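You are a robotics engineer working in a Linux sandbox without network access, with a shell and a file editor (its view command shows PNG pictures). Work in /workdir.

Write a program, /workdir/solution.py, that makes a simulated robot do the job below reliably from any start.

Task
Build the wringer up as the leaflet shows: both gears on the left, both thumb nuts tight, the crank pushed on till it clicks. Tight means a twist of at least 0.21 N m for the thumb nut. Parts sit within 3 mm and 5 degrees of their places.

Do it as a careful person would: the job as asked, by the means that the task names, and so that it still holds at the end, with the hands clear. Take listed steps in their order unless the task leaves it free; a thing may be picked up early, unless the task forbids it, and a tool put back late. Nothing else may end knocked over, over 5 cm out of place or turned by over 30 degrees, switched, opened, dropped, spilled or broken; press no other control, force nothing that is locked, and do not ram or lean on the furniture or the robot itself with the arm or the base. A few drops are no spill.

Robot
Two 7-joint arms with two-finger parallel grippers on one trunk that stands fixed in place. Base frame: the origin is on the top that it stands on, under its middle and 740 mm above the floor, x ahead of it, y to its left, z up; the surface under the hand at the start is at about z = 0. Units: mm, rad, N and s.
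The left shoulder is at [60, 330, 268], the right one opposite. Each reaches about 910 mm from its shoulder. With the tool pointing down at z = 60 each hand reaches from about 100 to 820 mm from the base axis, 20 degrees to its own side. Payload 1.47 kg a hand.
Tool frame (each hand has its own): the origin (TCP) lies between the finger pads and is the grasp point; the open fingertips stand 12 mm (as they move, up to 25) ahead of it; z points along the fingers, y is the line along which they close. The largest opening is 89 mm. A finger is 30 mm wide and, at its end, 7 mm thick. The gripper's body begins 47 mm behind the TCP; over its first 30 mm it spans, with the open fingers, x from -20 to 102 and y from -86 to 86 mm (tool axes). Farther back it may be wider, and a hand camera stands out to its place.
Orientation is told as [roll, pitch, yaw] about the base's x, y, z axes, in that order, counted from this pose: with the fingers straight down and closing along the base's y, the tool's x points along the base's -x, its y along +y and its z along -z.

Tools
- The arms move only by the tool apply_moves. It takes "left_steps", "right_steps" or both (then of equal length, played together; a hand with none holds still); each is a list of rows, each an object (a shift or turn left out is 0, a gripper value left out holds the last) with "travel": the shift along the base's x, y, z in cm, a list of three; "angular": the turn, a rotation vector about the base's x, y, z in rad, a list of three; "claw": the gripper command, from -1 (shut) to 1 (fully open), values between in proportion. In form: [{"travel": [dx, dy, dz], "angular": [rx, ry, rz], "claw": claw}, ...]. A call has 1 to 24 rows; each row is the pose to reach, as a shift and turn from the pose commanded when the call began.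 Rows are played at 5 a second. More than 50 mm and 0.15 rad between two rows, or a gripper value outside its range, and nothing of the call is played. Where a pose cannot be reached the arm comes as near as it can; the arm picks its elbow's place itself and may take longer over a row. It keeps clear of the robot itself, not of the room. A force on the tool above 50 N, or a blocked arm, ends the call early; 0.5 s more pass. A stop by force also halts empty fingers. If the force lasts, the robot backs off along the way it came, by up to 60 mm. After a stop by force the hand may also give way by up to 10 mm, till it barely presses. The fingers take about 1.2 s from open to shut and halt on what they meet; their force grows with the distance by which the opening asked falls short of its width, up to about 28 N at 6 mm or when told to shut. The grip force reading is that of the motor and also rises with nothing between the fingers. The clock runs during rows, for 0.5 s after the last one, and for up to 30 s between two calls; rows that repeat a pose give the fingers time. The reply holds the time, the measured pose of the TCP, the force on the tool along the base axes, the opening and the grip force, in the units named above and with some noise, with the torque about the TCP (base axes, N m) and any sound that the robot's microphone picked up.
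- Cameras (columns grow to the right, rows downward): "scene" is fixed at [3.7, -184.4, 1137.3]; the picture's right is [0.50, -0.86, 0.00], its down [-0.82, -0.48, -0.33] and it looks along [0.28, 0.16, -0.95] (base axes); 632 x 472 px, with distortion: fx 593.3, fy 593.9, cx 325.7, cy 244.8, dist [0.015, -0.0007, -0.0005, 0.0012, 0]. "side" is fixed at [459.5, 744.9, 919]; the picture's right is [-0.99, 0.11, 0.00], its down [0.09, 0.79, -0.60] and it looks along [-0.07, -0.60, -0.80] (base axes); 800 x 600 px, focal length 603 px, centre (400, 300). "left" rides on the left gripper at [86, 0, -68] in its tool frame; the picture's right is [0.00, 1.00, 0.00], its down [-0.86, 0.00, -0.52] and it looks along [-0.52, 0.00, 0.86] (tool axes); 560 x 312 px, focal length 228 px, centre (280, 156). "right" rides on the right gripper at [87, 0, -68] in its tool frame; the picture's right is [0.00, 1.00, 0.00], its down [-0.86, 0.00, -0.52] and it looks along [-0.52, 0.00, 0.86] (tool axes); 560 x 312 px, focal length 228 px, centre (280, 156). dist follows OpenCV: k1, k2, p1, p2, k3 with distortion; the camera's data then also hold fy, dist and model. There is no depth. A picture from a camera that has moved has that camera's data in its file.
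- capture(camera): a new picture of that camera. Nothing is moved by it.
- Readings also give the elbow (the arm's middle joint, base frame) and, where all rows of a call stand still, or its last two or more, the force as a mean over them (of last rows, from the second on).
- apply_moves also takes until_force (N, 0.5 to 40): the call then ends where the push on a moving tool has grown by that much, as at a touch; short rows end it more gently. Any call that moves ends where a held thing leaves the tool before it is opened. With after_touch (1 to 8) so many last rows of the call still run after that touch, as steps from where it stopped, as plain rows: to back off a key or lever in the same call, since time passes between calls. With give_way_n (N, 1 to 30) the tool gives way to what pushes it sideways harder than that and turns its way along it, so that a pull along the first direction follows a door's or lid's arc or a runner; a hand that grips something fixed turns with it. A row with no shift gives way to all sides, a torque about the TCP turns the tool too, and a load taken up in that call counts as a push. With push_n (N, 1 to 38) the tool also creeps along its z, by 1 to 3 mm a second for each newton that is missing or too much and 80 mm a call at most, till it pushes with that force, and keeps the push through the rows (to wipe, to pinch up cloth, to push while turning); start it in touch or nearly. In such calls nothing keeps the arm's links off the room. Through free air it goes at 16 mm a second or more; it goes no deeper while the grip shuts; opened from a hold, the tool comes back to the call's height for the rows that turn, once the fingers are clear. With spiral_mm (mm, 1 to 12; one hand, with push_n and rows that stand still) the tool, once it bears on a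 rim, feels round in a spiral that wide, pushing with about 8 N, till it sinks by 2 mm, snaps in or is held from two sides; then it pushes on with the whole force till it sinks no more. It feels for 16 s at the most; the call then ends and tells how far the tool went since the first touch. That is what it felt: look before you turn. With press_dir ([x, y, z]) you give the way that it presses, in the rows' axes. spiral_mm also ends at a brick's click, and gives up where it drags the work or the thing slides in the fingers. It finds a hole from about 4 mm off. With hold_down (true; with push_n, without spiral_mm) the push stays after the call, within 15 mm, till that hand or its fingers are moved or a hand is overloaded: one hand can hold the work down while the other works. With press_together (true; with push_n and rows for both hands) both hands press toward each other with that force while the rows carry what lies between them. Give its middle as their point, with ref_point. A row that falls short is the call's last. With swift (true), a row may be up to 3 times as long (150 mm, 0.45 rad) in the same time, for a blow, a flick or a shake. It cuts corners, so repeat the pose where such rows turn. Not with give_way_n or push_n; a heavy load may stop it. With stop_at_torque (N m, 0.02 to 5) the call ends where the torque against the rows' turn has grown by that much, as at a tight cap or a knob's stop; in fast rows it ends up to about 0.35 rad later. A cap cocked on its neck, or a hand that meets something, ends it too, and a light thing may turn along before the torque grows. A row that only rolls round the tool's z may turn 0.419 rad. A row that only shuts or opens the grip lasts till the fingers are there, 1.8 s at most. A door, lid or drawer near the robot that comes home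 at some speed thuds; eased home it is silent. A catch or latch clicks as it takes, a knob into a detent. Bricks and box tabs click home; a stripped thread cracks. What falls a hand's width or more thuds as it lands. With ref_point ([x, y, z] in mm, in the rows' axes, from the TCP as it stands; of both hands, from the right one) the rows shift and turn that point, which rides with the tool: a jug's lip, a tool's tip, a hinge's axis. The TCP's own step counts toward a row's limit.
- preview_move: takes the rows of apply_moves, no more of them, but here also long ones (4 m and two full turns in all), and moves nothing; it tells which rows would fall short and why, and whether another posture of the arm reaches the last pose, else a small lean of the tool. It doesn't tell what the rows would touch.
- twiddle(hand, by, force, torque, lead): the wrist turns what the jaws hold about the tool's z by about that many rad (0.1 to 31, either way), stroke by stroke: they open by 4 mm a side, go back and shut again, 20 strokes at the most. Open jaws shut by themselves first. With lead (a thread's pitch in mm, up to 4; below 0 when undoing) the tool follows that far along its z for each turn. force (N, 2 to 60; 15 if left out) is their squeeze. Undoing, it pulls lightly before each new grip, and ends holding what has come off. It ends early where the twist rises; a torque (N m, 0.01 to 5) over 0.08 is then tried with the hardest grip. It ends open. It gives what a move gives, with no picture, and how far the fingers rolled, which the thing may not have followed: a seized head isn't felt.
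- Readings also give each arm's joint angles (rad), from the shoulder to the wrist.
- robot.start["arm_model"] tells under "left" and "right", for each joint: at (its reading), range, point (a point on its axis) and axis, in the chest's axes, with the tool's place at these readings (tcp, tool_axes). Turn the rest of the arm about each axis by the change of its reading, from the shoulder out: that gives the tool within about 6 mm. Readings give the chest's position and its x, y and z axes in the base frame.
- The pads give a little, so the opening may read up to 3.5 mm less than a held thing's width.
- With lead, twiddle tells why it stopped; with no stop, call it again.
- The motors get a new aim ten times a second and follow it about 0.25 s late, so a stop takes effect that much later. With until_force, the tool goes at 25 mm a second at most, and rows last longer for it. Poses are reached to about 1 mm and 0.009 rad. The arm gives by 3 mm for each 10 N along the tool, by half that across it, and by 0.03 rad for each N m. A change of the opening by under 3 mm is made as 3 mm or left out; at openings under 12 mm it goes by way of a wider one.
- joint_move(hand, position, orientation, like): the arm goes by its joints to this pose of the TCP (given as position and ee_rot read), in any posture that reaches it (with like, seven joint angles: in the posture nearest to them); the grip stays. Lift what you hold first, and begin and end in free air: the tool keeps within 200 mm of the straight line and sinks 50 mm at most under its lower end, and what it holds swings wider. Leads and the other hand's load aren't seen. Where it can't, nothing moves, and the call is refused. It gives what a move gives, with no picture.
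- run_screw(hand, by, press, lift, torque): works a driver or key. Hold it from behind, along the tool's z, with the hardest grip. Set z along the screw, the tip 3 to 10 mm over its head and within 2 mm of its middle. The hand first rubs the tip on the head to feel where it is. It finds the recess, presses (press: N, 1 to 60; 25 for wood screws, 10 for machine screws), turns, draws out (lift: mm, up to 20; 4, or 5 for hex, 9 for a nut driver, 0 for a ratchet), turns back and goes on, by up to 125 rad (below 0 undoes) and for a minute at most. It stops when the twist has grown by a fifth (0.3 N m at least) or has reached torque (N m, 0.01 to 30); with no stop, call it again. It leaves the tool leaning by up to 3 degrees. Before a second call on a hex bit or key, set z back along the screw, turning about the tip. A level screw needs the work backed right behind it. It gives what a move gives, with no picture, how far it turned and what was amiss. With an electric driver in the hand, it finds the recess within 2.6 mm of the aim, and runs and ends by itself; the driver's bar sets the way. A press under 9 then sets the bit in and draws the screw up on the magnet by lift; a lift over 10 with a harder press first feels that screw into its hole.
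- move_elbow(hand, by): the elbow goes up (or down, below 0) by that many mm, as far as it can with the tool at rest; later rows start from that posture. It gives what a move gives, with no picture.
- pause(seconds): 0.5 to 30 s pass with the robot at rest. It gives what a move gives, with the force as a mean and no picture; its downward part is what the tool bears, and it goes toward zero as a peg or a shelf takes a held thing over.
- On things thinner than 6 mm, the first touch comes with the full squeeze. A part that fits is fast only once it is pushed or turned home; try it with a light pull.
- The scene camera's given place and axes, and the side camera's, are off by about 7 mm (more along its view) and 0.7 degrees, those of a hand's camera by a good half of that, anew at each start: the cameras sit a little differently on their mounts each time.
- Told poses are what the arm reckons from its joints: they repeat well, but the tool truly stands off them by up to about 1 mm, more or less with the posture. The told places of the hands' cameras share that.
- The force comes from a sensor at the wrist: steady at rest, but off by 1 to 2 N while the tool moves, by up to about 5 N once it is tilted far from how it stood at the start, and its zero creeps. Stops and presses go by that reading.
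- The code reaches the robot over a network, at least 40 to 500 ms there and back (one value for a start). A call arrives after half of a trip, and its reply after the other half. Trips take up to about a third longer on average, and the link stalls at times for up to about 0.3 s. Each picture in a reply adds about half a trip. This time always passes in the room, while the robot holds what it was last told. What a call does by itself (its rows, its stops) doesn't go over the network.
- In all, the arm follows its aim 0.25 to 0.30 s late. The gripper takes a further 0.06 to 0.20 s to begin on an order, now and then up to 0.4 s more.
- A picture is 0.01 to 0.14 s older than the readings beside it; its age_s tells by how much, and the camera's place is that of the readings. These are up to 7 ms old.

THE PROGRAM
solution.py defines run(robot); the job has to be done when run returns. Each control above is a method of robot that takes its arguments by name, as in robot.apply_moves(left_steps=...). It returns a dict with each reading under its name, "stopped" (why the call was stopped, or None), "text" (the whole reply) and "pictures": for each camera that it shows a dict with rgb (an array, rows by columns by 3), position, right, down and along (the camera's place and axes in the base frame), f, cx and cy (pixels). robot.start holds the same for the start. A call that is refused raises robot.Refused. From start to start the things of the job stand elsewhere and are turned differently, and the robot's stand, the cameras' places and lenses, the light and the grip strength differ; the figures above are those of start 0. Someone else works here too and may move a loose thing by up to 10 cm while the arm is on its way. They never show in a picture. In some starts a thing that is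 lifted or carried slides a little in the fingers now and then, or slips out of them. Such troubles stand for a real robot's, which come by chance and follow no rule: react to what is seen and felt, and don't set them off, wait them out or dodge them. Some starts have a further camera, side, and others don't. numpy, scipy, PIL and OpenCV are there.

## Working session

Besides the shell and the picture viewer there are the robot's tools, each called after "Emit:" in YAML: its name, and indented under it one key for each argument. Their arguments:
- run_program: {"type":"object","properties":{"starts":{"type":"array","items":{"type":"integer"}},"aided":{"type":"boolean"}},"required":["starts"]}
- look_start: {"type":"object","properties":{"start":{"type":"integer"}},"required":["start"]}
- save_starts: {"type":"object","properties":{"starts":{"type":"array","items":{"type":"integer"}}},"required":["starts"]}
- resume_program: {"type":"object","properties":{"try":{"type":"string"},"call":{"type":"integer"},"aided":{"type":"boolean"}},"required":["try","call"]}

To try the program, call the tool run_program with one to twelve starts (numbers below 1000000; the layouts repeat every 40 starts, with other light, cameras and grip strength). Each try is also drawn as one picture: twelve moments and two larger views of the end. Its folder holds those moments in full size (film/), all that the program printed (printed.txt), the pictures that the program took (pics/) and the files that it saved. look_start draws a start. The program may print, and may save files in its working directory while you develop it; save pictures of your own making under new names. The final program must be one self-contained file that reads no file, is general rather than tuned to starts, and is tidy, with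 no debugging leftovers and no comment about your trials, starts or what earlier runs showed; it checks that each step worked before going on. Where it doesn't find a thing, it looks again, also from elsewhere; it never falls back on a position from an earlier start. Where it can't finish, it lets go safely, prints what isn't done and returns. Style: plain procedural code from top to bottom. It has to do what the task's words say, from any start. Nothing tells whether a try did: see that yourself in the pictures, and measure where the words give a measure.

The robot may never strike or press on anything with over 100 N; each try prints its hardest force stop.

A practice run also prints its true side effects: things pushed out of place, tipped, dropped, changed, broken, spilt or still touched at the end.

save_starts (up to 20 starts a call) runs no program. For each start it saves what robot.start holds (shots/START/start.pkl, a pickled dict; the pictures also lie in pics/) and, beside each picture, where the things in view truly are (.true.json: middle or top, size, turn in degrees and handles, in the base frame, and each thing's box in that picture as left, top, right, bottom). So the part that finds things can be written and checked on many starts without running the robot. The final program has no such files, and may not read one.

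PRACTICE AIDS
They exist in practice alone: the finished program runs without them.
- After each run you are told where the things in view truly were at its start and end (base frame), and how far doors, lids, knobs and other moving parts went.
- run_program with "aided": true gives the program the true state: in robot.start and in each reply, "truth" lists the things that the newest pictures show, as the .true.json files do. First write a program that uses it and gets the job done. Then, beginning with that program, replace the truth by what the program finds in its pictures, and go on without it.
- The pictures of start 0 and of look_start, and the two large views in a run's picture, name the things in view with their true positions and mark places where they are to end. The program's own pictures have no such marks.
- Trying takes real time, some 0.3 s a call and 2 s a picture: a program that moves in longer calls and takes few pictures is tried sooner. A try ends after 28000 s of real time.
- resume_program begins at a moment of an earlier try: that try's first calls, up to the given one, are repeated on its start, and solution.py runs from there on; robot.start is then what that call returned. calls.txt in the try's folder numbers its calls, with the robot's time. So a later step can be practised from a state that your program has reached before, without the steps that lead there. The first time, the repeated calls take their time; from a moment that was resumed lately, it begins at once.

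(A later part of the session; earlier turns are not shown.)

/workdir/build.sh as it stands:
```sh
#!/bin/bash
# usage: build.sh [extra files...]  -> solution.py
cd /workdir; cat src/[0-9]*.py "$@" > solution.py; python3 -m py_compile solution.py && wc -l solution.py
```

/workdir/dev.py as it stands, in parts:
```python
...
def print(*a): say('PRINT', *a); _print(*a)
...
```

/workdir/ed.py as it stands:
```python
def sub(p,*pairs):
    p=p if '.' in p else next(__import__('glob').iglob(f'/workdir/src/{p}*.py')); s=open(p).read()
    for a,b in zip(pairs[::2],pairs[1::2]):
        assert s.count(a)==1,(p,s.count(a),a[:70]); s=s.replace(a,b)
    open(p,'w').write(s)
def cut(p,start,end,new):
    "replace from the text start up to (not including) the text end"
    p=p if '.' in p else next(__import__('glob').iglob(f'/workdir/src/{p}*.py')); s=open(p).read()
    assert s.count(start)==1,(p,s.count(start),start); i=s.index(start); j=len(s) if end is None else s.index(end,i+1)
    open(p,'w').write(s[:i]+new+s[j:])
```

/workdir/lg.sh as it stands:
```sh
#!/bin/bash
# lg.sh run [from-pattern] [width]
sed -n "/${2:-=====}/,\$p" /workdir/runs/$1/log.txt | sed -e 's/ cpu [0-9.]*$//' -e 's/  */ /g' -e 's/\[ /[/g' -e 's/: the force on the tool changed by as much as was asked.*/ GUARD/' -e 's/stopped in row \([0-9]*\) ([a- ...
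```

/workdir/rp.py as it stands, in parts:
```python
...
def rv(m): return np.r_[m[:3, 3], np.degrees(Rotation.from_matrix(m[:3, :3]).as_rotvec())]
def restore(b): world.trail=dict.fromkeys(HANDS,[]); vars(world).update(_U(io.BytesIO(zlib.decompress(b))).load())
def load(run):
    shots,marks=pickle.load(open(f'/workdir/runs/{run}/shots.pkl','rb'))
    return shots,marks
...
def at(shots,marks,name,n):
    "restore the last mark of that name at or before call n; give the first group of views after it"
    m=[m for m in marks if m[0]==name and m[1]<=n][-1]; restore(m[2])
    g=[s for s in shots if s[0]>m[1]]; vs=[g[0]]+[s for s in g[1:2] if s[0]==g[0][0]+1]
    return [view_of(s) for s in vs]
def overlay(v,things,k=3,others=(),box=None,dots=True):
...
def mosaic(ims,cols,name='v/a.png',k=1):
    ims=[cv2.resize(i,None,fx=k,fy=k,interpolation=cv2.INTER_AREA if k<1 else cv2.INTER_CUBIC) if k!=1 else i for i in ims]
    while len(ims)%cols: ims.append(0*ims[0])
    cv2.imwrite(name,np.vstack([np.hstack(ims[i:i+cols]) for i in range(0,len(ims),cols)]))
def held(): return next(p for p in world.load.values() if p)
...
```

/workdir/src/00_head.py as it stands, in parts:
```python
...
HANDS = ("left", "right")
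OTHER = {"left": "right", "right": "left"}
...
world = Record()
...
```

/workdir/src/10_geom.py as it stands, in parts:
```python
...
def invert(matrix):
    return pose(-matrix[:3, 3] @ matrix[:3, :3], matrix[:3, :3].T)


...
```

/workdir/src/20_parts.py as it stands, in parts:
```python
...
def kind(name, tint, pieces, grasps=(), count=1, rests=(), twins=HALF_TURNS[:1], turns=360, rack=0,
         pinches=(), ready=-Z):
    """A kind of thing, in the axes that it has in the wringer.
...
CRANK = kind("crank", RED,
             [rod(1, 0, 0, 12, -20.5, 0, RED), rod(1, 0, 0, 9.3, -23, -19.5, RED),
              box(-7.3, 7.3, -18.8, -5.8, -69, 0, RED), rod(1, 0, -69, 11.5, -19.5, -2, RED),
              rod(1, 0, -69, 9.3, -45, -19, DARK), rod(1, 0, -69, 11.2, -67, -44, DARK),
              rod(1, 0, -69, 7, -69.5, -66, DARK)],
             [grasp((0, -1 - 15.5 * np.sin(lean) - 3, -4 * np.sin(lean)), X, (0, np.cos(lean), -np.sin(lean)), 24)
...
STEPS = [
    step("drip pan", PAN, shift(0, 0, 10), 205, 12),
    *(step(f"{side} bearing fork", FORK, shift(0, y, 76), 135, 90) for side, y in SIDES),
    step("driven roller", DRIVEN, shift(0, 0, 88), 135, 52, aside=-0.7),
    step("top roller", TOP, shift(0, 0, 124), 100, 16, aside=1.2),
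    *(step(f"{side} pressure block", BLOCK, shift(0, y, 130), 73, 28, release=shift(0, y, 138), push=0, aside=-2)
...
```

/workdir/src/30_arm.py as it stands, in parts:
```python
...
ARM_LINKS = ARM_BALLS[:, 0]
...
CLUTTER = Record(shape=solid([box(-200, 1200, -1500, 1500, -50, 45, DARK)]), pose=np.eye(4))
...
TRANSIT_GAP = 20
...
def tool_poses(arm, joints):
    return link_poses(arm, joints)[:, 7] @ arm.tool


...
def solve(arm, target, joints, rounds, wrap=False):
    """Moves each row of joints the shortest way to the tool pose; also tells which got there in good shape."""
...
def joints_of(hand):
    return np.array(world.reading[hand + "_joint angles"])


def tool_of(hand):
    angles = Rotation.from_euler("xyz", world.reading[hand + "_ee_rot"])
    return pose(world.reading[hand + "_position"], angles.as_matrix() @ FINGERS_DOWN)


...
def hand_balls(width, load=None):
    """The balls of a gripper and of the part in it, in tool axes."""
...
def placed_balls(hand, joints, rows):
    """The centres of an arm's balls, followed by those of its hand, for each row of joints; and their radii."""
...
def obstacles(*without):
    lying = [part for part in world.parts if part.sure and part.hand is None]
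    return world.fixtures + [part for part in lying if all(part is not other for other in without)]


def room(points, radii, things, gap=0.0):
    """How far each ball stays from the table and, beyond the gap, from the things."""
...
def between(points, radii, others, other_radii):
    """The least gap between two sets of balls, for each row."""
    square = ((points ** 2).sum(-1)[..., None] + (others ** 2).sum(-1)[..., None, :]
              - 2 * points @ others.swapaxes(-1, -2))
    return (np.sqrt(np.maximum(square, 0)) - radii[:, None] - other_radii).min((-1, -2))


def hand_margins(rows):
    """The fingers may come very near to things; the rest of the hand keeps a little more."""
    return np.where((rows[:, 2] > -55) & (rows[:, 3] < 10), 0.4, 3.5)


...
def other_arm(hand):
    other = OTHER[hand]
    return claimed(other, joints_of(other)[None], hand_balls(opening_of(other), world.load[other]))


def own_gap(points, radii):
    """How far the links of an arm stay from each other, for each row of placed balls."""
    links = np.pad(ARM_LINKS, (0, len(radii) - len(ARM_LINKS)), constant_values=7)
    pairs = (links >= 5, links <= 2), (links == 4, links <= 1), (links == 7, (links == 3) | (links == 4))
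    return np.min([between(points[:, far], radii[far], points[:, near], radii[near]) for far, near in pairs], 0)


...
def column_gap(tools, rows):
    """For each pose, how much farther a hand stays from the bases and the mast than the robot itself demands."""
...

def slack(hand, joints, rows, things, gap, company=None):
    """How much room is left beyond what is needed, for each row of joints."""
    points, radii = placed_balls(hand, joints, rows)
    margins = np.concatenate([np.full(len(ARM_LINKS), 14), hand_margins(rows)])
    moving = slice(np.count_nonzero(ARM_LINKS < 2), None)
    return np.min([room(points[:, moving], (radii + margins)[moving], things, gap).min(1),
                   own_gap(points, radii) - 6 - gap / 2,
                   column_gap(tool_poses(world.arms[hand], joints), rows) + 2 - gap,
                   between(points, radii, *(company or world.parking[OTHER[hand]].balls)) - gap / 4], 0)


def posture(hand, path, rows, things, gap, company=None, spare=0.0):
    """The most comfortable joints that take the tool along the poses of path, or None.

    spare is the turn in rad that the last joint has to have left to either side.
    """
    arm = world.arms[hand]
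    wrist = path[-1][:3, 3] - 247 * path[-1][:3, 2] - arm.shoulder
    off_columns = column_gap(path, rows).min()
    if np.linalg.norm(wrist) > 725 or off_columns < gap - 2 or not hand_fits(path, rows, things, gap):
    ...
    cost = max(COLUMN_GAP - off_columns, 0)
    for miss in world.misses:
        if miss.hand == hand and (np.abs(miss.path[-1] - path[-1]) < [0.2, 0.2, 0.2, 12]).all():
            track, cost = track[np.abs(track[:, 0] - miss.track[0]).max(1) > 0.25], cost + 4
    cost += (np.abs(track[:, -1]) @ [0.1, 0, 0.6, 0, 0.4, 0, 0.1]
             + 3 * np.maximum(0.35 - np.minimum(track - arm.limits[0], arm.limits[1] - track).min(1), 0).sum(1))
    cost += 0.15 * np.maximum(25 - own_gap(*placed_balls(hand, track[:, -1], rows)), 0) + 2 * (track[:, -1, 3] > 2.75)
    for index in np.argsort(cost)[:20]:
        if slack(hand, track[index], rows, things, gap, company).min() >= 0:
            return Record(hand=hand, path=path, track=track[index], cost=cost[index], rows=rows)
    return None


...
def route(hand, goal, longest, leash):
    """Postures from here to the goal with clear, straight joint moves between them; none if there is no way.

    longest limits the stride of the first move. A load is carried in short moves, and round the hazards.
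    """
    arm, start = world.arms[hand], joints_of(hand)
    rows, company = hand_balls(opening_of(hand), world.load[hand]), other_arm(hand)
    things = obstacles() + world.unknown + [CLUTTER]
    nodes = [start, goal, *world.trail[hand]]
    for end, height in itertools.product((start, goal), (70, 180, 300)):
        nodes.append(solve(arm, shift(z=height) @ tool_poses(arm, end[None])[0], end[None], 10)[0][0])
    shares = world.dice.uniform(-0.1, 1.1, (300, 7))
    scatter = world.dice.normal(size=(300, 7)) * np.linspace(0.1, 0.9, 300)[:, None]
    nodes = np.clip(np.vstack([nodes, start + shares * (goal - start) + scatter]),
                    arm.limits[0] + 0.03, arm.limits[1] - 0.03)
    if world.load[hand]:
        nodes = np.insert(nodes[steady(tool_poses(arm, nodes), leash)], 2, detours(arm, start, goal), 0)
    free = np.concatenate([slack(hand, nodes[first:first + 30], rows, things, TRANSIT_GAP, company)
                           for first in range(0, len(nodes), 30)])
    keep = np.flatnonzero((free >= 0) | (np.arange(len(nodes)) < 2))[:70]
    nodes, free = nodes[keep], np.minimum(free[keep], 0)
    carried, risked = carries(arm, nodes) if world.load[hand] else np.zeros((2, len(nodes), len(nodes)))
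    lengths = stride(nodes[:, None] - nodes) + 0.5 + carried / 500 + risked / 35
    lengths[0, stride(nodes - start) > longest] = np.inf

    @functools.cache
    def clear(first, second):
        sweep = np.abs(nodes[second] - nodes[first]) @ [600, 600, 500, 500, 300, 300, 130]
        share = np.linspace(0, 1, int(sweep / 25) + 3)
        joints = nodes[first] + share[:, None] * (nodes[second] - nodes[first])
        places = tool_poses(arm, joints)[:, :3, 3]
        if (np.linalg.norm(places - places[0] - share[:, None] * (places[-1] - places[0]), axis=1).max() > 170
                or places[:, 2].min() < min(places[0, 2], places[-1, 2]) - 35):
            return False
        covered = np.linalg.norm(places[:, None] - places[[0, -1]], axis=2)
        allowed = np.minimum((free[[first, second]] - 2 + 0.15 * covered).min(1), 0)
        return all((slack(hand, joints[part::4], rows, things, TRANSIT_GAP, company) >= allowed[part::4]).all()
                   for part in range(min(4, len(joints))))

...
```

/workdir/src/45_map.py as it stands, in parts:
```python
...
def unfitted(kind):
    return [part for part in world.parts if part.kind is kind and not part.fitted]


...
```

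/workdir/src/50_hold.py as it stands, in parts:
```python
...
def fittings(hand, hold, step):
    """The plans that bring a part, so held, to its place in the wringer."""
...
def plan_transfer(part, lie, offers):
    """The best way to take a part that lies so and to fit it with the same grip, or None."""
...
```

```bash
cd /workdir && cat lib.py | head -20; cat > t_hit.py <<'EOF'
from rp import *
np.set_printoptions(suppress=True,precision=1,linewidth=200)
shots,marks=load('030_start120')
m=[m for m in marks if m[0]=='pick_up' and m[1]<=825][-1]; print(m[:2]); restore(m[2])
print([s[0] for s in shots if 815<s[0]<865])
world.reading=dict([s for s in shots if s[0]<=m[1]][-1][3])
st=STEPS[-1]; part=unfitted(CRANK)[0]
offers=[(h,hold,pl) for h in HANDS for hold in st.kind.grasps if (pl:=fittings(h,hold,st))]
c,pick,plan=plan_transfer(part,part.pose,offers); print(c,pick.hand,pick.cost,rv(pick.path[0]),rv(plan.path[0]),plan.track[0].round(2))
print('left',tool_of('left')[:3,3],'conflict',between(*placed_balls('right', pick.track, pick.rows), *other_arm('right')).min())
sh=[s for s in shots if s[0]==828][0]; print('left later',sh[3]['left_position'])
import copy
d0=copy.deepcopy(world.dice); 
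for used in (1,2,3):
    world.dice=copy.deepcopy(d0)
    for _ in range(used): world.dice.uniform(-0.1, 1.1, (300, 7)); world.dice.normal(size=(300, 7))
    world.reading=dict(sh[3]); world.reading['right_gripper_width']=24
    world.reading['right_joint angles']=solve(world.arms['right'],pick.path[0],joints_of('right')[None],10)[0][0]
    world.load['right']=part; part.hand='right'; part.grip=invert(pick.hold.pose)
    for a in range(2):
        r=route('right',plan.track[0],np.inf,110+40*a)
        print(used,a,len(r))
        if len(r):
            rows=hand_balls(24,part); T=tool_poses(world.arms['right'],r)
            for j,t in zip(r,T): print('   ',t[:3,3],t[:3,2].round(2)*10,(j*57.3).round(),slack('right',j[None],rows,obstacles(),0,other_arm('right')))
            break
EOF
python3 t_hit.py
```

```text
# loads the source modules into one namespace for offline work
import glob,pickle,json,sys,os,time
import numpy as np
np.set_printoptions(suppress=True,precision=2,linewidth=200)
for _f in sorted(glob.glob('/workdir/src/[0-9]*.py')): exec(compile(open(_f).read(),_f,'exec'))
NAMES={k.name:k for k in KINDS}; NAMES['crank handle']=CRANK
def truth(s):
    th={}
    for f in glob.glob(f'/workdir/shots/{s}/pics/*.true.json'):
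        for t in json.load(open(f))['things']: th[(t['name'],tuple(t['centre']))]=t
    return list(th.values())
def start(s): return pickle.load(open(f'/workdir/shots/{s}/start.pkl','rb'))
def true_pose(t):
    n=t['name']; c=np.array(t['centre']); a=t['yaw']
    if n=='leaflet': return pose([*c[:2],0])@turn(Z,a+90)@shift(-96.5)
    k=NAMES[n]
    if k in(DRIVEN,TOP): return pose(c)@turn(Z,a+180)@shift(0,4.5 if k is DRIVEN else -4)
    if k is CRANK: return pose(c)@turn(Z,a)@shift(-35,35)@turn(Y,-90)
    return pose([*c[:2],t['foot_top_z'][0]])@turn(Z,a+90)
('pick_up', 821)
[816, 821, 825, 828, 860, 863]
5.807468490482799 right 2.1026082145618954 [394.2 249.4 118.5   1.4 151.9   0.1] [ 340.2 -177.3   97.1  -89.8  -89.8  -53.4] [-0.1  0.6 -0.2  2.5 -1.9 -1.2  0. ]
left [384.1 573.4 383.9] conflict 134.7271325589435
left later [384.0, 573.5, 383.9]
1 0 0
1 1 0
2 0 0
2 1 15
    [450.  280.8 139.8] [ 6.3  2.3 -7.4] [ 57.  39.   7.  87. -62.  35. -81.] [105.6]
    [458.8 300.7 145.7] [ 6.2  4.7 -6.3] [ 49.  40.  11.  89. -87.  20. -73.] [31.5]
    [484.2 263.2 171.4] [ 5.6  2.7 -7.9] [ 53.  36.   6.  88. -47.  30. -28.] [118.5]
    [452.4 242.8 186.2] [ 2.6  2.5 -9.3] [57. 32. -0. 87. -7. 40. 17.] [31.6]
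    [518.4 228.7 211. ] [ 4.7  3.5 -8.1] [ 53.  30.  -2.  93. -21.  23.   2.] [123.4]
    [547.6 217.7 234.5] [ 5.7  4.7 -6.7] [ 49.  29.  -3.  98. -35.   7. -13.] [158.3]
    [541.9 205.8 247.4] [ 5.5  6.2 -5.6] [ 46.  27.  -5. 104. -49. -10. -28.] [158.3]
    [506.2 185.8 247.7] [ 4.2  7.6 -5. ] [ 42.  25.  -7. 109. -62. -26. -43.] [157.6]
    [448.3 150.5 240.8] [ 2.   8.6 -4.7] [ 38.  24.  -8. 114. -76. -43. -58.] [157.1]
    [377.5  96.3 237. ] [-0.7  8.9 -4.5] [ 34.  22. -10. 120. -90. -59. -73.] [128.1]
    [304.9  24.7 246.8] [-3.6  8.5 -3.9] [  31.   21.  -11.  125. -104.  -76.  -88.] [91.9]
    [336.7 -28.4 201. ] [-2.6  8.7 -4.3] [  21.   24.  -11.  130. -105.  -74.  -66.] [-5.6]
    [352.  -83.  160.1] [-1.6  8.8 -4.5] [  11.   27.  -11.  135. -106.  -72.  -43.] [-15.9]
    [ 352.2 -134.   125.2] [-0.8  8.8 -4.7] [   2.   30.  -11.  139. -107.  -70.  -21.] [14.7]
    [ 340.2 -177.3   97.1] [ 0.   8.8 -4.8] [  -8.   33.  -11.  144. -108.  -68.    1.] [3.4]
3 0 0
3 1 15
    [407.4 296.2 128.5] [ 4.4  2.2 -8.7] [ 56.  41.  11.  84. -41.  38. -89.] [91.6]
    [420.6 335.3 156.3] [ 4.   4.3 -8.1] [ 48.  43.  18.  82. -45.  26. -88.] [120.8]
    [436.8 362.  202.8] [ 3.5  6.4 -6.9] [ 40.  45.  26.  80. -50.  14. -88.] [144.9]
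    [457.8 371.3 266.5] [ 3.1  8.1 -5. ] [ 32.  48.  34.  78. -54.   3. -87.] [143.8]
    [429.3 343.2 262.4] [ 2.6  8.5 -4.6] [ 32.  41.  28.  89. -60. -10. -85.] [146.6]
    [398.1 300.8 253.2] [ 1.7  8.8 -4.4] [ 31.  35.  22. 100. -67. -22. -83.] [149.6]
    [363.6 245.7 244.2] [ 0.6  9.  -4.4] [ 31.  28.  16. 110. -74. -34. -81.] [152.7]
    [324.8 181.6 241. ] [-0.6  9.  -4.3] [ 30.  22.  10. 121. -80. -46. -79.] [153.9]
    [280.6 113.5 247.7] [-1.9  9.  -4. ] [ 29.  16.   4. 132. -87. -58. -77.] [130.6]
    [231.4  46.3 266.7] [-3.2  8.9 -3.3] [ 29.   9.  -2. 142. -93. -70. -74.] [104.9]
    [275.9   8.5 228.7] [-2.4  9.  -3.7] [ 21.  14.  -4. 143. -96. -70. -59.] [25.5]
    [309.3 -35.6 192.2] [-1.7  9.  -4.1] [ 14.  19.  -5. 143. -99. -69. -44.] [-10.5]
    [331.1 -83.1 157.8] [-1.   8.9 -4.4] [   7.   24.   -7.  143. -102.  -69.  -29.] [-15.6]
    [ 341.1 -131.2  126. ] [-0.5  8.8 -4.6] [  -1.   28.   -9.  144. -105.  -68.  -14.] [8.6]
    [ 340.2 -177.3   97.1] [ 0.   8.8 -4.8] [  -8.   33.  -11.  144. -108.  -68.    1.] [3.4]
```

View /workdir/runs/030_start120/film.png

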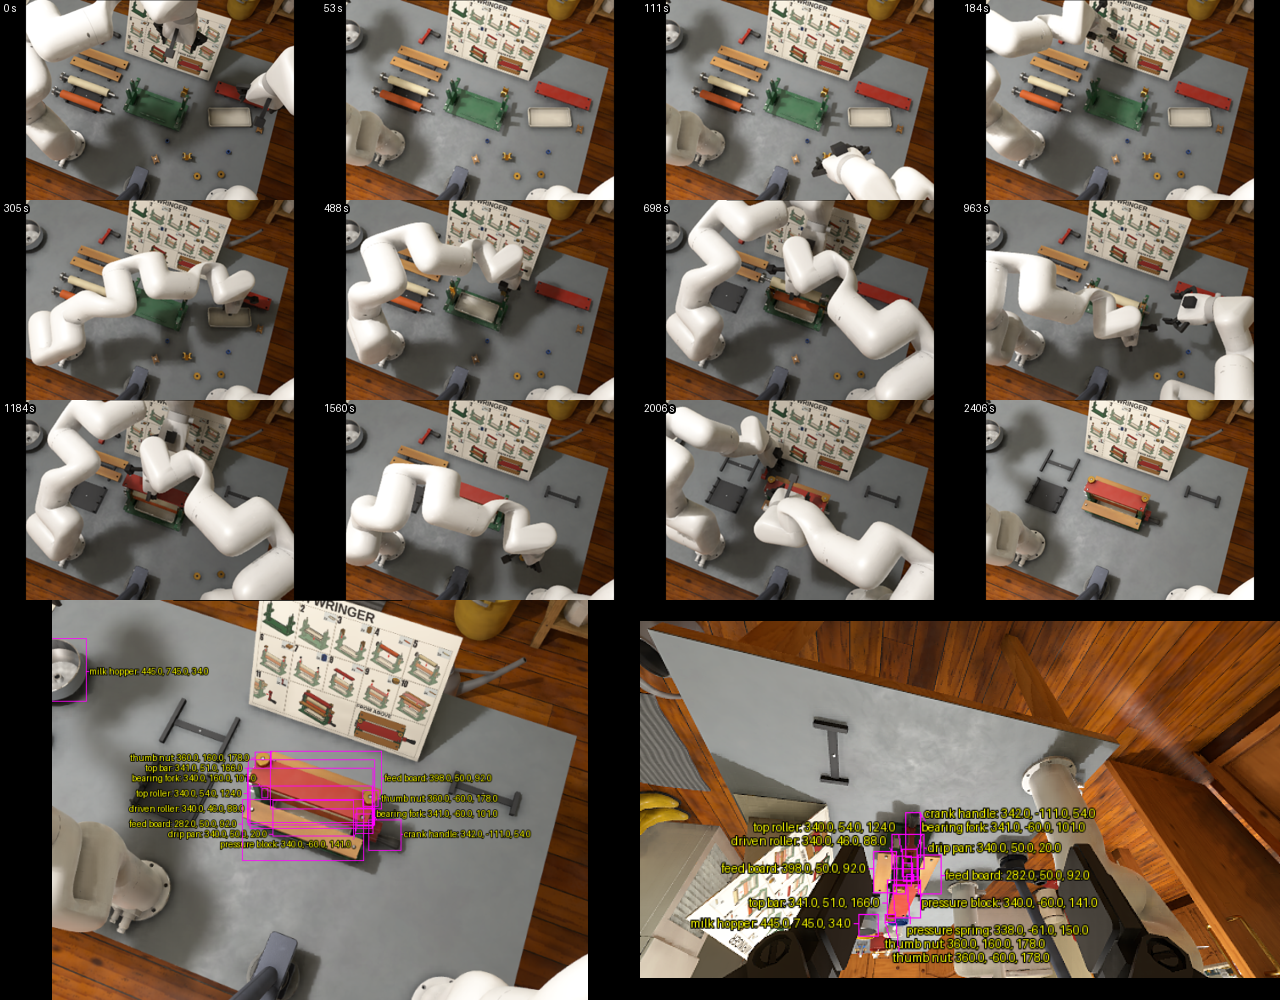

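```bash
cd /workdir && python3 - <<'EOF'
import glob,re,collections,os
P=collections.Counter(); D=collections.Counter()
for f in sorted(glob.glob('runs/0[12-3][0-9]_start*/log.txt')):
    d=os.path.dirname(f); s=open(d+'/solution.py').read() if os.path.exists(d+'/solution.py') else ''
    if int(d[5:8])<15 or 'drop' in s.split('development only')[-1].lower(): continue
    t=open(f).read()
    p=collections.Counter(re.findall(r'\] pick_up ([a-z ]+?) (?:left|right) sup',t)); q=collections.Counter(re.findall(r'PRINT .*: the ([a-z ]+?) left the',t))
    P+=p; D+=q
    print(d,sum(p.values()),dict(q))
for k in P: print(k,P[k],D[k])
EOF
./lg.sh 030_start123 "===== crank" 200 | grep -v identify;  ./lg.sh 030_start140 "===== crank" 200 | grep -v identify
```

```text
runs/015_start0 18 {}
runs/015_start16 19 {}
runs/015_start27 23 {'feed board': 2}
runs/015_start30 22 {}
runs/015_start34 19 {}
runs/015_start8 19 {'pressure spring': 1, 'thumb nut': 1, 'crank': 2}
runs/018_start41 17 {}
runs/018_start42 1 {'drip pan': 1}
runs/018_start44 18 {'pressure block': 1}
runs/018_start47 17 {}
runs/018_start48 18 {}
runs/018_start49 19 {}
runs/021_start51 18 {'feed board': 2}
runs/021_start54 17 {}
runs/021_start55 8 {}
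runs/021_start57 25 {}
runs/021_start58 21 {'bearing fork': 1, 'crank': 1}
runs/021_start59 17 {}
runs/021_start65 19 {'bearing fork': 1, 'thumb nut': 3}
runs/021_start69 20 {'crank': 1}
runs/021_start71 13 {'bearing fork': 3, 'pressure spring': 1}
runs/021_start72 7 {}
runs/021_start73 18 {}
runs/021_start76 13 {}
runs/024_start105 20 {'crank': 1}
runs/024_start111 18 {}
runs/024_start112 19 {'pressure block': 1, 'thumb nut': 1}
runs/024_start113 18 {}
runs/024_start116 20 {'pressure block': 1, 'feed board': 1}
runs/024_start60 12 {'top bar': 1}
runs/024_start67 9 {}
runs/024_start77 18 {}
runs/024_start79 18 {}
runs/024_start91 7 {'pressure block': 1}
runs/024_start95 17 {}
runs/024_start97 21 {'drip pan': 2, 'crank': 1}
runs/026_start67 0 {}
runs/027_start67 0 {}
runs/028_start67 4 {}
runs/029_start54 0 {}
runs/030_start120 19 {}
runs/030_start123 22 {'crank': 2}
runs/030_start129 24 {'drip pan': 1, 'crank': 5}
runs/030_start131 17 {}
runs/030_start133 19 {}
runs/030_start140 18 {'crank': 1}
runs/030_start142 0 {}
runs/030_start146 22 {'bearing fork': 2, 'thumb nut': 1}
runs/030_start147 19 {'feed board': 1}
runs/030_start150 0 {}
runs/030_start154 19 {}
runs/030_start158 18 {}
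drip pan 47 4
bearing fork 107 7
driven roller 45 0
top roller 45 0
pressure block 107 4
pressure spring 90 2
top bar 41 1
thumb nut 100 6
feed board 80 6
crank 142 14
[792 1933] ===== crank
[792 1933] plan_relay True
[801 1955] examine 0.91 [-0.1 0.1 -0. ]
[806 1964] pick_up crank left sup 0.91 moved [-0.3 -0.1 0. ] width 24.1 cost 0.8 lean 20
[816 1980] am left [455.3, 46.6, 31.0] [0.1, 0.0, -0.2] 24.1 | row 7 GUARD
[832 2019] put_down crank at [454.8 47.4 30.7]
[832 2019] plan_relay True
[840 2052] examine 0.77 [0.2 0.1 -0. ]
[845 2062] pick_up crank left sup 0.77 moved [-0.1 2.4 -0. ] width 23.7 cost 0.7 lean 20
[868 2129] put_down crank at [436.3 99.8 57.6]
[876 2157] examine 0.87 [0.2 0.4 -0. ]
[881 2167] pick_up crank right sup 0.87 moved [-1.3 -1. 0. ] width 23.7 cost 0.9 lean 19
[890 2188] post_watcher ['left', 'right'] cam [44. -143. 82.]
[893 2190] mg 2 sup 0.10 change [-0.4 -0.6 -0.3 0.6 -0. 0.2] at [-0.4 -194.2 88.2 0.7 0.2 0.2] 
[893 2190] PRINT crank: the crank is not seen in the fingers
[904 2215] am right [453.4, 23.3, 32.7] [-0.4, 0.7, -0.9] 23.7 | row 6 GUARD
[918 2252] put_down crank at [455.3 24.8 33. ]
[918 2252] ===== crank
[926 2271] examine 0.85 [-0.3 0.6 0.1]
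[931 2281] pick_up crank right sup 0.85 moved [-1. -0.9 -0.1] width 23.7 cost 0.9 lean 19
[936 2289] joint_move right [367.3, -261.1, 120.1] [0.2, 1.8, -1.9] 0.0 | stopped (right hand): the held thing left the tool; the commanded pose is now the measured one
[936 2290] PRINT crank: the crank left the right hand
[936 2290] ===== crank
[1000 2463] find_again crank
[1007 2479] examine 0.88 [0.1 0.5 0.6]
[1012 2489] pick_up crank right sup 0.88 moved [1.3 1.1 0.3] width 23.7 cost 1.5 lean 26
[1014 2491] joint_move right [337.3, -284.0, 179.3] [0.2, 1.5, -1.3] 0.0 | stopped (right hand): the held thing left the tool; the commanded pose is now the measured one
[1014 2493] PRINT crank: the crank left the right hand
[1014 2493] ===== crank
[1064 2615] find_again crank
[1064 2615] plan_relay True
[1071 2635] examine 0.86 [0.1 -0.1 -0. ]
[1076 2645] pick_up crank right sup 0.86 moved [-1.5 0.7 -0. ] width 23.7 cost 0.4 lean 20
[1087 2662] am right [361.8, -392.2, 56.1] [-0.2, 2.5, 0.0] 23.7 | row 6 GUARD
[1102 2697] put_down crank at [361.2 -392.7 57.6]
[1110 2714] examine 0.94 [0.2 -0.3 0. ]
[1115 2724] pick_up crank right sup 0.94 moved [-0.6 -0.7 -0.1] width 23.7 cost 3.3 lean 11
[1115 2724] route none
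[1115 2724] route none
[1125 2744] post_watcher ['left', 'right'] cam [74. 207. 248.]
[1128 2746] mg 2 sup 0.83 change [1. -0.6 0.3 1.2 -0.5 -0.1] at [0.9 -193.8 88.3 1.1 -0.4 -0.3] 
[1133 2752] mg 2 sup 0.76 change [-0.6 0. 0.1 -0. -0.2 -0. ] at [-0.8 -150.1 88. 0. -0.5 0.2] 
[1135 2757] insert at [0.5 -131.7 87.7 -0.2 0. 0. ] F [0.1, 1.0, -6.5]
[1140 2764] mg 2 sup 0.56 change [-0.1 -5.2 -1.7 -1.1 1.1 0.7] at [1. -124.7 85.7 -1.6 1.1 0.8] 
[1145 2773] am right [292.8, -272.9, 76.9] [-0.7, 0.0, -1.7] 0.0 | heard: snap / row 21 GUARD
[1158 2798] crank_offset [-0.1 0.3]
[1162 2803] inspect [0.7 0.3 -0.6 -1.3 0.2 0.2] sup 0.85 
[1173 2832] TILTS end left []
[1184 2853] TILTS end right []
[1186 2860] END real 4157
[778 1989] ===== crank
[778 1989] plan_relay True
[786 2007] examine 0.85 [-0.2 -0. -0.1]
[791 2018] pick_up crank left sup 0.85 moved [-0.5 1.4 0.1] width 24.0 cost 1.6 lean 20
[791 2018] route none
[800 2032] am left [455.2, 248.0, 30.5] [-0.9, -0.2, 0.4] 24.0 | row 7 GUARD
[812 2059] put_down crank at [454.7 247.5 30.8]
[812 2059] plan_relay True
[821 2092] examine 0.76 [0.3 0.4 -0. ]
[826 2101] pick_up crank left sup 0.76 moved [0.7 0.1 -0. ] width 23.5 cost 0.7 lean 20
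[832 2113] am left [420.2, 318.9, 55.0] [-1.0, -1.7, 0.7] 23.5 | row 6 GUARD
[842 2137] put_down crank at [419.8 319.1 57.6]
[843 2148] route none
[843 2148] route none
[843 2148] route none
[851 2180] examine 0.90 [-0.2 -0.1 0. ]
[855 2186] am right [345.9, 298.8, 52.5] [-0.5, -0.2, 0.6] 0.0 | row 3: the held thing left the tool; the commanded pose is now the measured one
[855 2188] PRINT crank: the crank left the right hand
[855 2188] ===== crank
[884 2256] find_again crank
[893 2285] examine 0.89 [0.8 -0.6 0.1]
[898 2298] pick_up crank right sup 0.89 moved [-2. 0.2 -0.1] width 23.5 cost 1.9 lean 19
[918 2336] post_watcher ['left', 'right'] cam [104. -385. 248.]
[921 2337] mg 2 sup 0.67 change [-0.5 -1. -0.4 1.1 0.2 0.6] at [0.1 -194.6 87.6 1.2 0.1 0.8] 
[926 2344] mg 2 sup 0.70 change [0.4 0.3 -0.3 0.4 -0.1 -0.7] at [0. -149.6 87.7 0.2 0. -1. ] 
[928 2350] insert at [-0.3 -130.8 87.8 -0.1 0. 0.1] F [0.2, 1.4, -1.3]
[929 2350] am right [291.0, -49.8, 96.4] [-0.2, 0.0, -0.1] 23.5 | heard: snap / row 16 GUARD
[938 2368] crank_offset [-0.2 0.1]
[943 2374] inspect [0.7 -0.1 -0.1 -0.2 -0.2 -0.7] sup 0.76 
[954 2398] TILTS end left []
[964 2424] TILTS end right []
[966 2434] END real 3686
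```

```bash
cd /workdir && cat > e.py <<'EOF'
from ed import *
cut('30','def slack(','def posture(','''def slack(hand, joints, rows, groups, gap, company=None):
    """For each row of joints, the room left beyond what is needed: to each group of things, and to the robot."""
    points, radii = placed_balls(hand, joints, rows)
    sizes = radii + np.concatenate([np.full(len(ARM_LINKS), 14), hand_margins(rows)])
    moving = slice(np.count_nonzero(ARM_LINKS < 2), None)
    return np.column_stack([*(room(points[:, moving], sizes[moving], things, gap).min(1) for things in groups),
                            own_gap(points, radii) - 6 - gap / 2,
                            column_gap(tool_poses(world.arms[hand], joints), rows) + 2 - gap,
                            between(points, radii, *(company or world.parking[OTHER[hand]].balls)) - gap / 4])


''')
sub('30','slack(hand, track[index], rows, things, gap, company).min()','slack(hand, track[index], rows, [things], gap, company).min()',
'''    things = obstacles() + world.unknown + [CLUTTER]
    nodes = [start''','''    groups = obstacles(), world.unknown + [CLUTTER]
    nodes = [start''',
'slack(hand, nodes[first:first + 30], rows, things, TRANSIT_GAP','slack(hand, nodes[first:first + 30], rows, groups, TRANSIT_GAP',
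'np.flatnonzero((free >= 0) | (np.arange','np.flatnonzero((free >= 0).all(1) | (np.arange',
'''        covered = np.linalg.norm(places[:, None] - places[[0, -1]], axis=2)
''','''        covered = np.linalg.norm(places[:, None] - places[[0, -1]], axis=2, keepdims=True)
''',
'slack(hand, joints[part::4], rows, things, TRANSIT_GAP','slack(hand, joints[part::4], rows, groups, TRANSIT_GAP',
'''    longest limits the stride of the first move. A load is carried in short moves, and round the hazards.
''','''    longest limits the stride of the first move. Near an end that stands close to something, the way may
    come as close to that. A load is carried in short moves, and round the hazards.
''')
EOF
PYTHONPATH=. python3 e.py && grep -n "slack(" src/*.py && cat > t_hit.py <<'EOF'
from rp import *
np.set_printoptions(suppress=True,precision=1,linewidth=200)
def case(run):
    shots,marks=load(run)
    m=[m for m in marks if m[0]=='pick_up'][-1]; restore(m[2])
    world.reading=dict([s for s in shots if s[0]<=m[1]][-1][3])
    st=STEPS[-1]; part=unfitted(CRANK)[0]
    offers=[(h,hold,pl) for h in HANDS for hold in st.kind.grasps if (pl:=fittings(h,hold,st))]
    c,pick,plan=plan_transfer(part,part.pose,offers); h=pick.hand
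    sh=[s for s in shots if s[0]>m[1]][1]
    world.reading=dict(sh[3]); world.reading[h+'_gripper_width']=24
    world.reading[h+'_joint angles']=solve(world.arms[h],pick.path[0],joints_of(h)[None],10)[0][0]
    world.load[h]=part; part.hand=h; part.grip=invert(pick.hold.pose); rows=hand_balls(24,part)
    out=[]; t0=time.time()
    for seed in range(5):
        world.dice=np.random.default_rng(seed)
        for a in range(10):
            r=route(h,plan.track[0],np.inf,110+40*(a if a<3 else a-3))
            if len(r):
                J=np.vstack([joints_of(h),r]); F=np.vstack([np.linspace(p,q,8) for p,q in zip(J,J[1:])])
                out.append((a,len(r),round(float(slack(h,F,rows,[obstacles()],0,other_arm(h))[:,0].min())))); break
        else: out.append('FAIL')
    print(run,out,slack(h,plan.track[:1],rows,[obstacles(),[CLUTTER]],20,other_arm(h)),round(time.time()-t0),flush=True)
for r in sys.argv[1:]: case(r)
EOF
(python3 t_hit.py 030_start120 030_start123 030_start129 030_start131 030_start133 > o1.txt 2>&1 & python3 t_hit.py 030_start140 030_start147 030_start154 030_start158 030_start146 > o2.txt 2>&1; wait; cat o1.txt o2.txt)
```

```text
src/30_arm.py:181:def slack(hand, joints, rows, groups, gap, company=None):
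src/30_arm.py:222:        if slack(hand, track[index], rows, [things], gap, company).min() >= 0:
src/30_arm.py:279:    free = np.concatenate([slack(hand, nodes[first:first + 30], rows, groups, TRANSIT_GAP, company)
src/30_arm.py:298:        return all((slack(hand, joints[part::4], rows, groups, TRANSIT_GAP, company) >= allowed[part::4]).all()
030_start120 [(2, 17, 3), (1, 15, 3), (2, 13, 3), (2, 13, 3), (1, 13, 3)] [[  3.4 -61.6 104.7 156.3 435.4]] 6
030_start123 [(2, 8, 4), (0, 6, 4), (2, 8, 4), (2, 8, 4), (2, 7, 4)] [[  4.1 -60.9  88.   80.8 504. ]] 12
030_start129 [(0, 6, 4), (0, 10, 4), (0, 11, 4), (0, 7, 4), (0, 6, 4)] [[  4.1 -60.9  83.8 112.7 407.3]] 2
030_start131 [(2, 16, 5), (2, 14, 5), (6, 12, 5), (1, 13, 5), (1, 14, 5)] [[  4.6 -60.4  88.2 154.6 436.2]] 9
030_start133 [(2, 16, 4), (2, 23, 4), (6, 18, 4), (5, 17, 4), (1, 19, 4)] [[  3.8 -61.2  87.5 118.1 406.1]] 7
030_start140 [(0, 13, 4), (0, 15, 4), (0, 14, 4), (1, 15, 4), (1, 14, 4)] [[  4.  -61.   87.3 118.6 406.8]] 3
030_start147 [(2, 17, 4), (1, 13, 4), (2, 18, 4), (5, 17, 4), (1, 14, 4)] [[  3.8 -61.2  87.4 119.  405.6]] 6
030_start154 [(2, 17, 4), (1, 15, 4), (2, 16, 4), (2, 16, 4), (1, 13, 4)] [[  4.  -61.  104.5 156.2 435.2]] 4
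030_start158 [(0, 10, 5), (1, 14, 5), (0, 11, 5), (0, 11, 5), (0, 12, 5)] [[  4.6 -60.4 119.8 253.  495.3]] 3
030_start146 [(0, 14, 4), (1, 13, 4), (5, 14, 4), (1, 17, 4), (0, 9, 4)] [[  4.5 -60.5 104.2 156.6 433.4]] 4
```

```bash
cd /workdir && cp src/30_arm.py /tmp/30.bak && cat > e.py <<'EOF'
from ed import *
sub('30','''    shares = world.dice.uniform(-0.1, 1.1, (300, 7))
    scatter = world.dice.normal(size=(300, 7)) * np.linspace(0.1, 0.9, 300)[:, None]
''','''    count = 1200 if world.load[hand] else 300
    shares = world.dice.uniform(-0.1, 1.1, (count, 7))
    scatter = world.dice.normal(size=(count, 7)) * np.linspace(0.1, 0.9, count)[:, None]
''')
EOF
PYTHONPATH=. python3 e.py; (python3 t_hit.py 030_start120 030_start123 030_start129 030_start131 030_start133 > o1.txt 2>&1 & python3 t_hit.py 030_start140 030_start147 030_start154 030_start158 030_start146 > o2.txt 2>&1; wait; cat o1.txt o2.txt); grep -c "route none" runs/030*/log.txt
```

```text
030_start120 [(0, 13, 3), (0, 13, 3), (1, 13, 3), (1, 11, 3), (0, 12, 3)] [[  3.4 -61.6 104.7 156.3 435.4]] 5
030_start123 [(0, 7, 4), (0, 8, 4), (0, 6, 4), (0, 12, 4), (0, 5, 4)] [[  4.1 -60.9  88.   80.8 504. ]] 4
030_start129 [(0, 7, 4), (0, 6, 4), (0, 6, 4), (0, 4, 4), (0, 7, 4)] [[  4.1 -60.9  83.8 112.7 407.3]] 2
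030_start131 [(0, 15, 5), (0, 14, 5), (0, 14, 5), (1, 14, 5), (0, 11, 5)] [[  4.6 -60.4  88.2 154.6 436.2]] 4
030_start133 [(1, 13, 4), (1, 16, 4), (2, 14, 4), (1, 13, 4), (1, 17, 4)] [[  3.8 -61.2  87.5 118.1 406.1]] 6
030_start140 [(0, 15, 4), (0, 14, 4), (0, 14, 4), (0, 15, 4), (0, 16, 4)] [[  4.  -61.   87.3 118.6 406.8]] 3
030_start147 [(1, 14, 4), (1, 10, 4), (1, 11, 4), (1, 14, 4), (0, 11, 4)] [[  3.8 -61.2  87.4 119.  405.6]] 5
030_start154 [(1, 16, 4), (0, 16, 4), (1, 15, 4), (1, 13, 4), (1, 16, 4)] [[  4.  -61.  104.5 156.2 435.2]] 6
030_start158 [(0, 11, 5), (0, 10, 5), (0, 11, 5), (0, 11, 5), (0, 11, 5)] [[  4.6 -60.4 119.8 253.  495.3]] 4
030_start146 [(0, 14, 4), (0, 12, 4), (0, 12, 4), (1, 13, 4), (0, 11, 4)] [[  4.5 -60.5 104.2 156.6 433.4]] 3
runs/030_start120/log.txt:10
runs/030_start123/log.txt:19
runs/030_start129/log.txt:25
runs/030_start131/log.txt:6
runs/030_start133/log.txt:13
runs/030_start140/log.txt:10
runs/030_start142/log.txt:0
runs/030_start146/log.txt:18
runs/030_start147/log.txt:3
runs/030_start150/log.txt:0
runs/030_start154/log.txt:37
runs/030_start158/log.txt:0
```

```bash
cd /workdir && cat > t_x.py <<'EOF'
from rp import *
shots,marks=load('030_start123')
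vs=at(shots,marks,'measure_grip',891); p=held(); p.pose=tool_of(p.hand)@p.grip
mosaic([overlay(v,[p],2,[world.frame]) for v in vs],1)
EOF
python3 t_x.py; ./lg.sh 030_start133 "===== right thumb nut" 230 | head -60
```

```text
[613 1450] ===== right thumb nut
[613 1450] plan_relay True
[622 1486] examine 0.92 [-1.1 -0.5 0. ]
[623 1486] am left [178.6, -359.6, 51.1] [1.1, 0.8, 0.1] 43.3 | left hand out of reach, approached as far as the arm can: row 3 (row 3: the arm would meet the robot's body; short by 6.0 mm and 0.0 rad)
[623 1488] PRINT right thumb nut: the left hand does not reach the thumb nut
[625 1491] ===== right thumb nut
[625 1491] plan_relay True
[632 1510] examine 0.94 [-0.9 -0.7 0. ]
[633 1510] am left [176.2, -361.6, 59.9] [1.3, 0.7, 0.2] 43.3 | left hand out of reach, approached as far as the arm can: row 2 (row 2: the arm would meet the robot's body; short by 5.0 mm and 0.0 rad)
[633 1512] PRINT right thumb nut: the left hand does not reach the thumb nut
[635 1515] ===== right thumb nut
[635 1515] plan_relay True
[642 1540] examine 0.96 [-0.2 -0.1 0.1]
[643 1540] am left [178.7, -361.5, 48.4] [1.3, 0.8, -0.1] 43.3 | left hand out of reach, approached as far as the arm can: row 3 (row 3: the arm would meet the robot's body; short by 4.0 mm and 0.0 rad)
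[644 1542] am left [178.9, -361.4, 48.5] [1.6, 1.1, -0.1] 43.3 | left hand out of reach, approached as far as the arm can: row 1 (row 1: the arm would meet the robot's body; short by 9.0 mm and 0.0 rad)
[644 1543] PRINT right thumb nut: the left hand does not reach the thumb nut
[646 1547] ===== right thumb nut
[646 1547] plan_relay True
[653 1564] examine 0.85 [-0. -0.7 0.1]
[654 1564] am left [175.6, -362.6, 64.1] [1.3, 0.6, 0.1] 43.3 | left hand out of reach, approached as far as the arm can: row 2 (row 2: the arm would meet the robot's body; short by 9.0 mm and 0.0 rad)
[654 1566] PRINT right thumb nut: the left hand does not reach the thumb nut
[656 1569] ===== right thumb nut
[656 1569] plan_relay True
[666 1598] examine 0.89 [-0.1 -0.6 0. ]
[671 1607] pick_up thumb nut right sup 0.89 moved [-0.1 2.8 -0. ] width 27.4 cost 2.6 lean 65
[679 1622] am right [215.2, -197.9, 26.7] [0.6, 0.3, 1.5] 27.4 | row 7 GUARD
[689 1646] identify 1 views at [210.6 -190. 0. ]: thumb nut 0.91 [211.2 -193.1 6.7] up [-0. 0. 1.]
[692 1654] identify 2 views at [210.6 -190. 0. ]: thumb nut 0.91 [210.6 -193. 6.6] up [0. 0. 1.]
[692 1654] put_down thumb nut at [214.5 -197.6 26.5]
[699 1671] examine 0.87 [0.1 0.1 0. ]
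[704 1680] pick_up thumb nut left sup 0.87 moved [1. 0.4 0. ] width 27.4 cost 0.2 lean 0
[710 1701] post_watcher ['right', 'left'] cam [313. 183. 233.]
[713 1702] mg 2 sup 0.78 change [1.1 0.7 -0.4 0. 0.2 -0. ] at [19.1 -109.6 213.3 -0.3 -0. 119.9] 
[718 1708] mg 2 sup 0.90 change [-0.7 -0.2 0.5 -0. 1.6 -0. ] at [20.2 -110.4 188.5 -1.6 1.3 119.9] 
[720 1712] insert at [20. -109.8 180.6 -0. 0.3 119.9] F [1.1, -0.3, 0.0]
[722 1715] centre_on_nut 9.0 moved [-0.6 -0.3 -1.3]
[723 1715] twiddle left [310.2, -9.8, 203.1] [1.0, -0.2, 0.2] 41.1 | fingers rolled: 18.326 / strokes: 7
[724 1781] centre_on_nut 5.4 moved [0. 0.2 -0.3]
[725 1781] twiddle left [311.1, -11.0, 200.5] [0.8, 0.0, 0.4] 41.1 | fingers rolled: 15.708 / strokes: 6
[726 1844] centre_on_nut 2.2 moved [-0.6 1. -0.9]
[727 1844] twiddle left [310.7, -10.5, 198.2] [0.7, 0.0, 0.5] 41.1 | fingers rolled: 3.787 / strokes: 4 / stopped: the twist at the wrist rose to the torque asked for
[727 1881] tighten True
[733 1887] inspect [1.1 -0.3 1.5 -1.7 -2.2 0. ] sup 0.88 
[733 1887] ===== near feed board
[742 1906] examine 0.99 [0.2 -0.5 0. ]
[747 1915] pick_up feed board left sup 0.99 moved [1.3 0.7 -0.2] width 42.2 cost 0.2 lean 1
[759 1939] post_watcher ['right', 'left'] cam [-126. -325. 322.]
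[762 1940] mg 2 sup 0.90 change [-1. -0.1 0.8 0.4 -0.3 0. ] at [-84.7 -0.4 156.3 0.3 -24.5 0.3] 
[767 1947] mg 2 sup 0.88 change [-0.2 0.2 0.1 0. 0.5 -0. ] at [-61.8 0.4 106.4 -0.1 -24.2 -0.1] 
[769 1950] insert at [-57.8 0.1 97.7 0.2 -24.5 -0.1] F [-3.2, -1.3, 1.1]
[775 1957] inspect [0.8 0.5 -0. -0.1 0.6 -0. ] sup 0.99 
[775 1957] ===== far feed board
[784 1977] examine 0.99 [0.1 0. 0.2]
[789 1987] pick_up feed board left sup 0.99 moved [-0.9 0.3 -0.2] width 42.2 cost 0.5 lean 12
[796 2007] post_watcher ['right', 'left'] cam [9. -613. 156.]
[799 2008] mg 2 sup 0.91 change [-0.8 -0.8 0.3 -0.1 0.3 0.2] at [81.9 -0. 156.2 0.1 25. 0.2] 
[804 2016] mg 2 sup 0.98 change [0.2 0. 0.1 0.3 0.3 -0.2] at [62.1 -0.4 106.5 0.1 24.6 -0.1] 
[806 2020] insert at [57.6 -0.6 98.2 0.1 24.4 -0.2] F [3.3, 1.2, 0.3]
[812 2026] inspect [-0.9 0.5 -0.1 -0.1 -0.6 0.1] sup 0.98 
[812 2026] ===== crank
```

View /workdir/v/a.png

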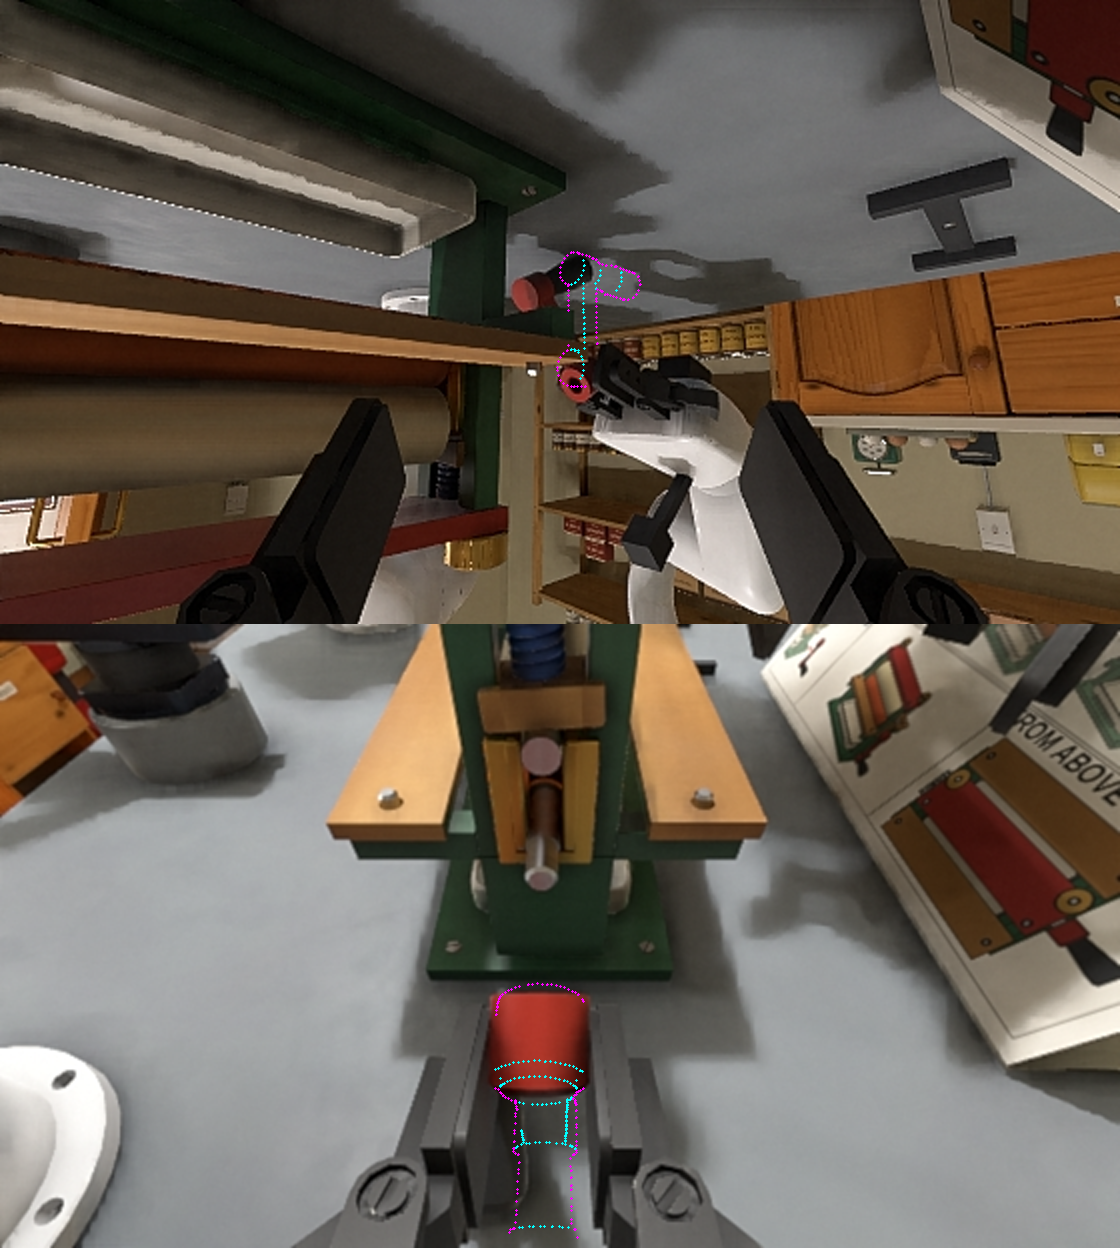

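```bash
cd /workdir && rm -f runs/0{0,1}*/shots.pkl.bak; df -h . | tail -1; ./build.sh dev.py && python3 t_unused.py | head
```

```text
/dev/vda        252G   11G   71G  13% /
2284 solution.py
persistent_id {'s'}
persistent_load {'s'}
attrs never read []
```

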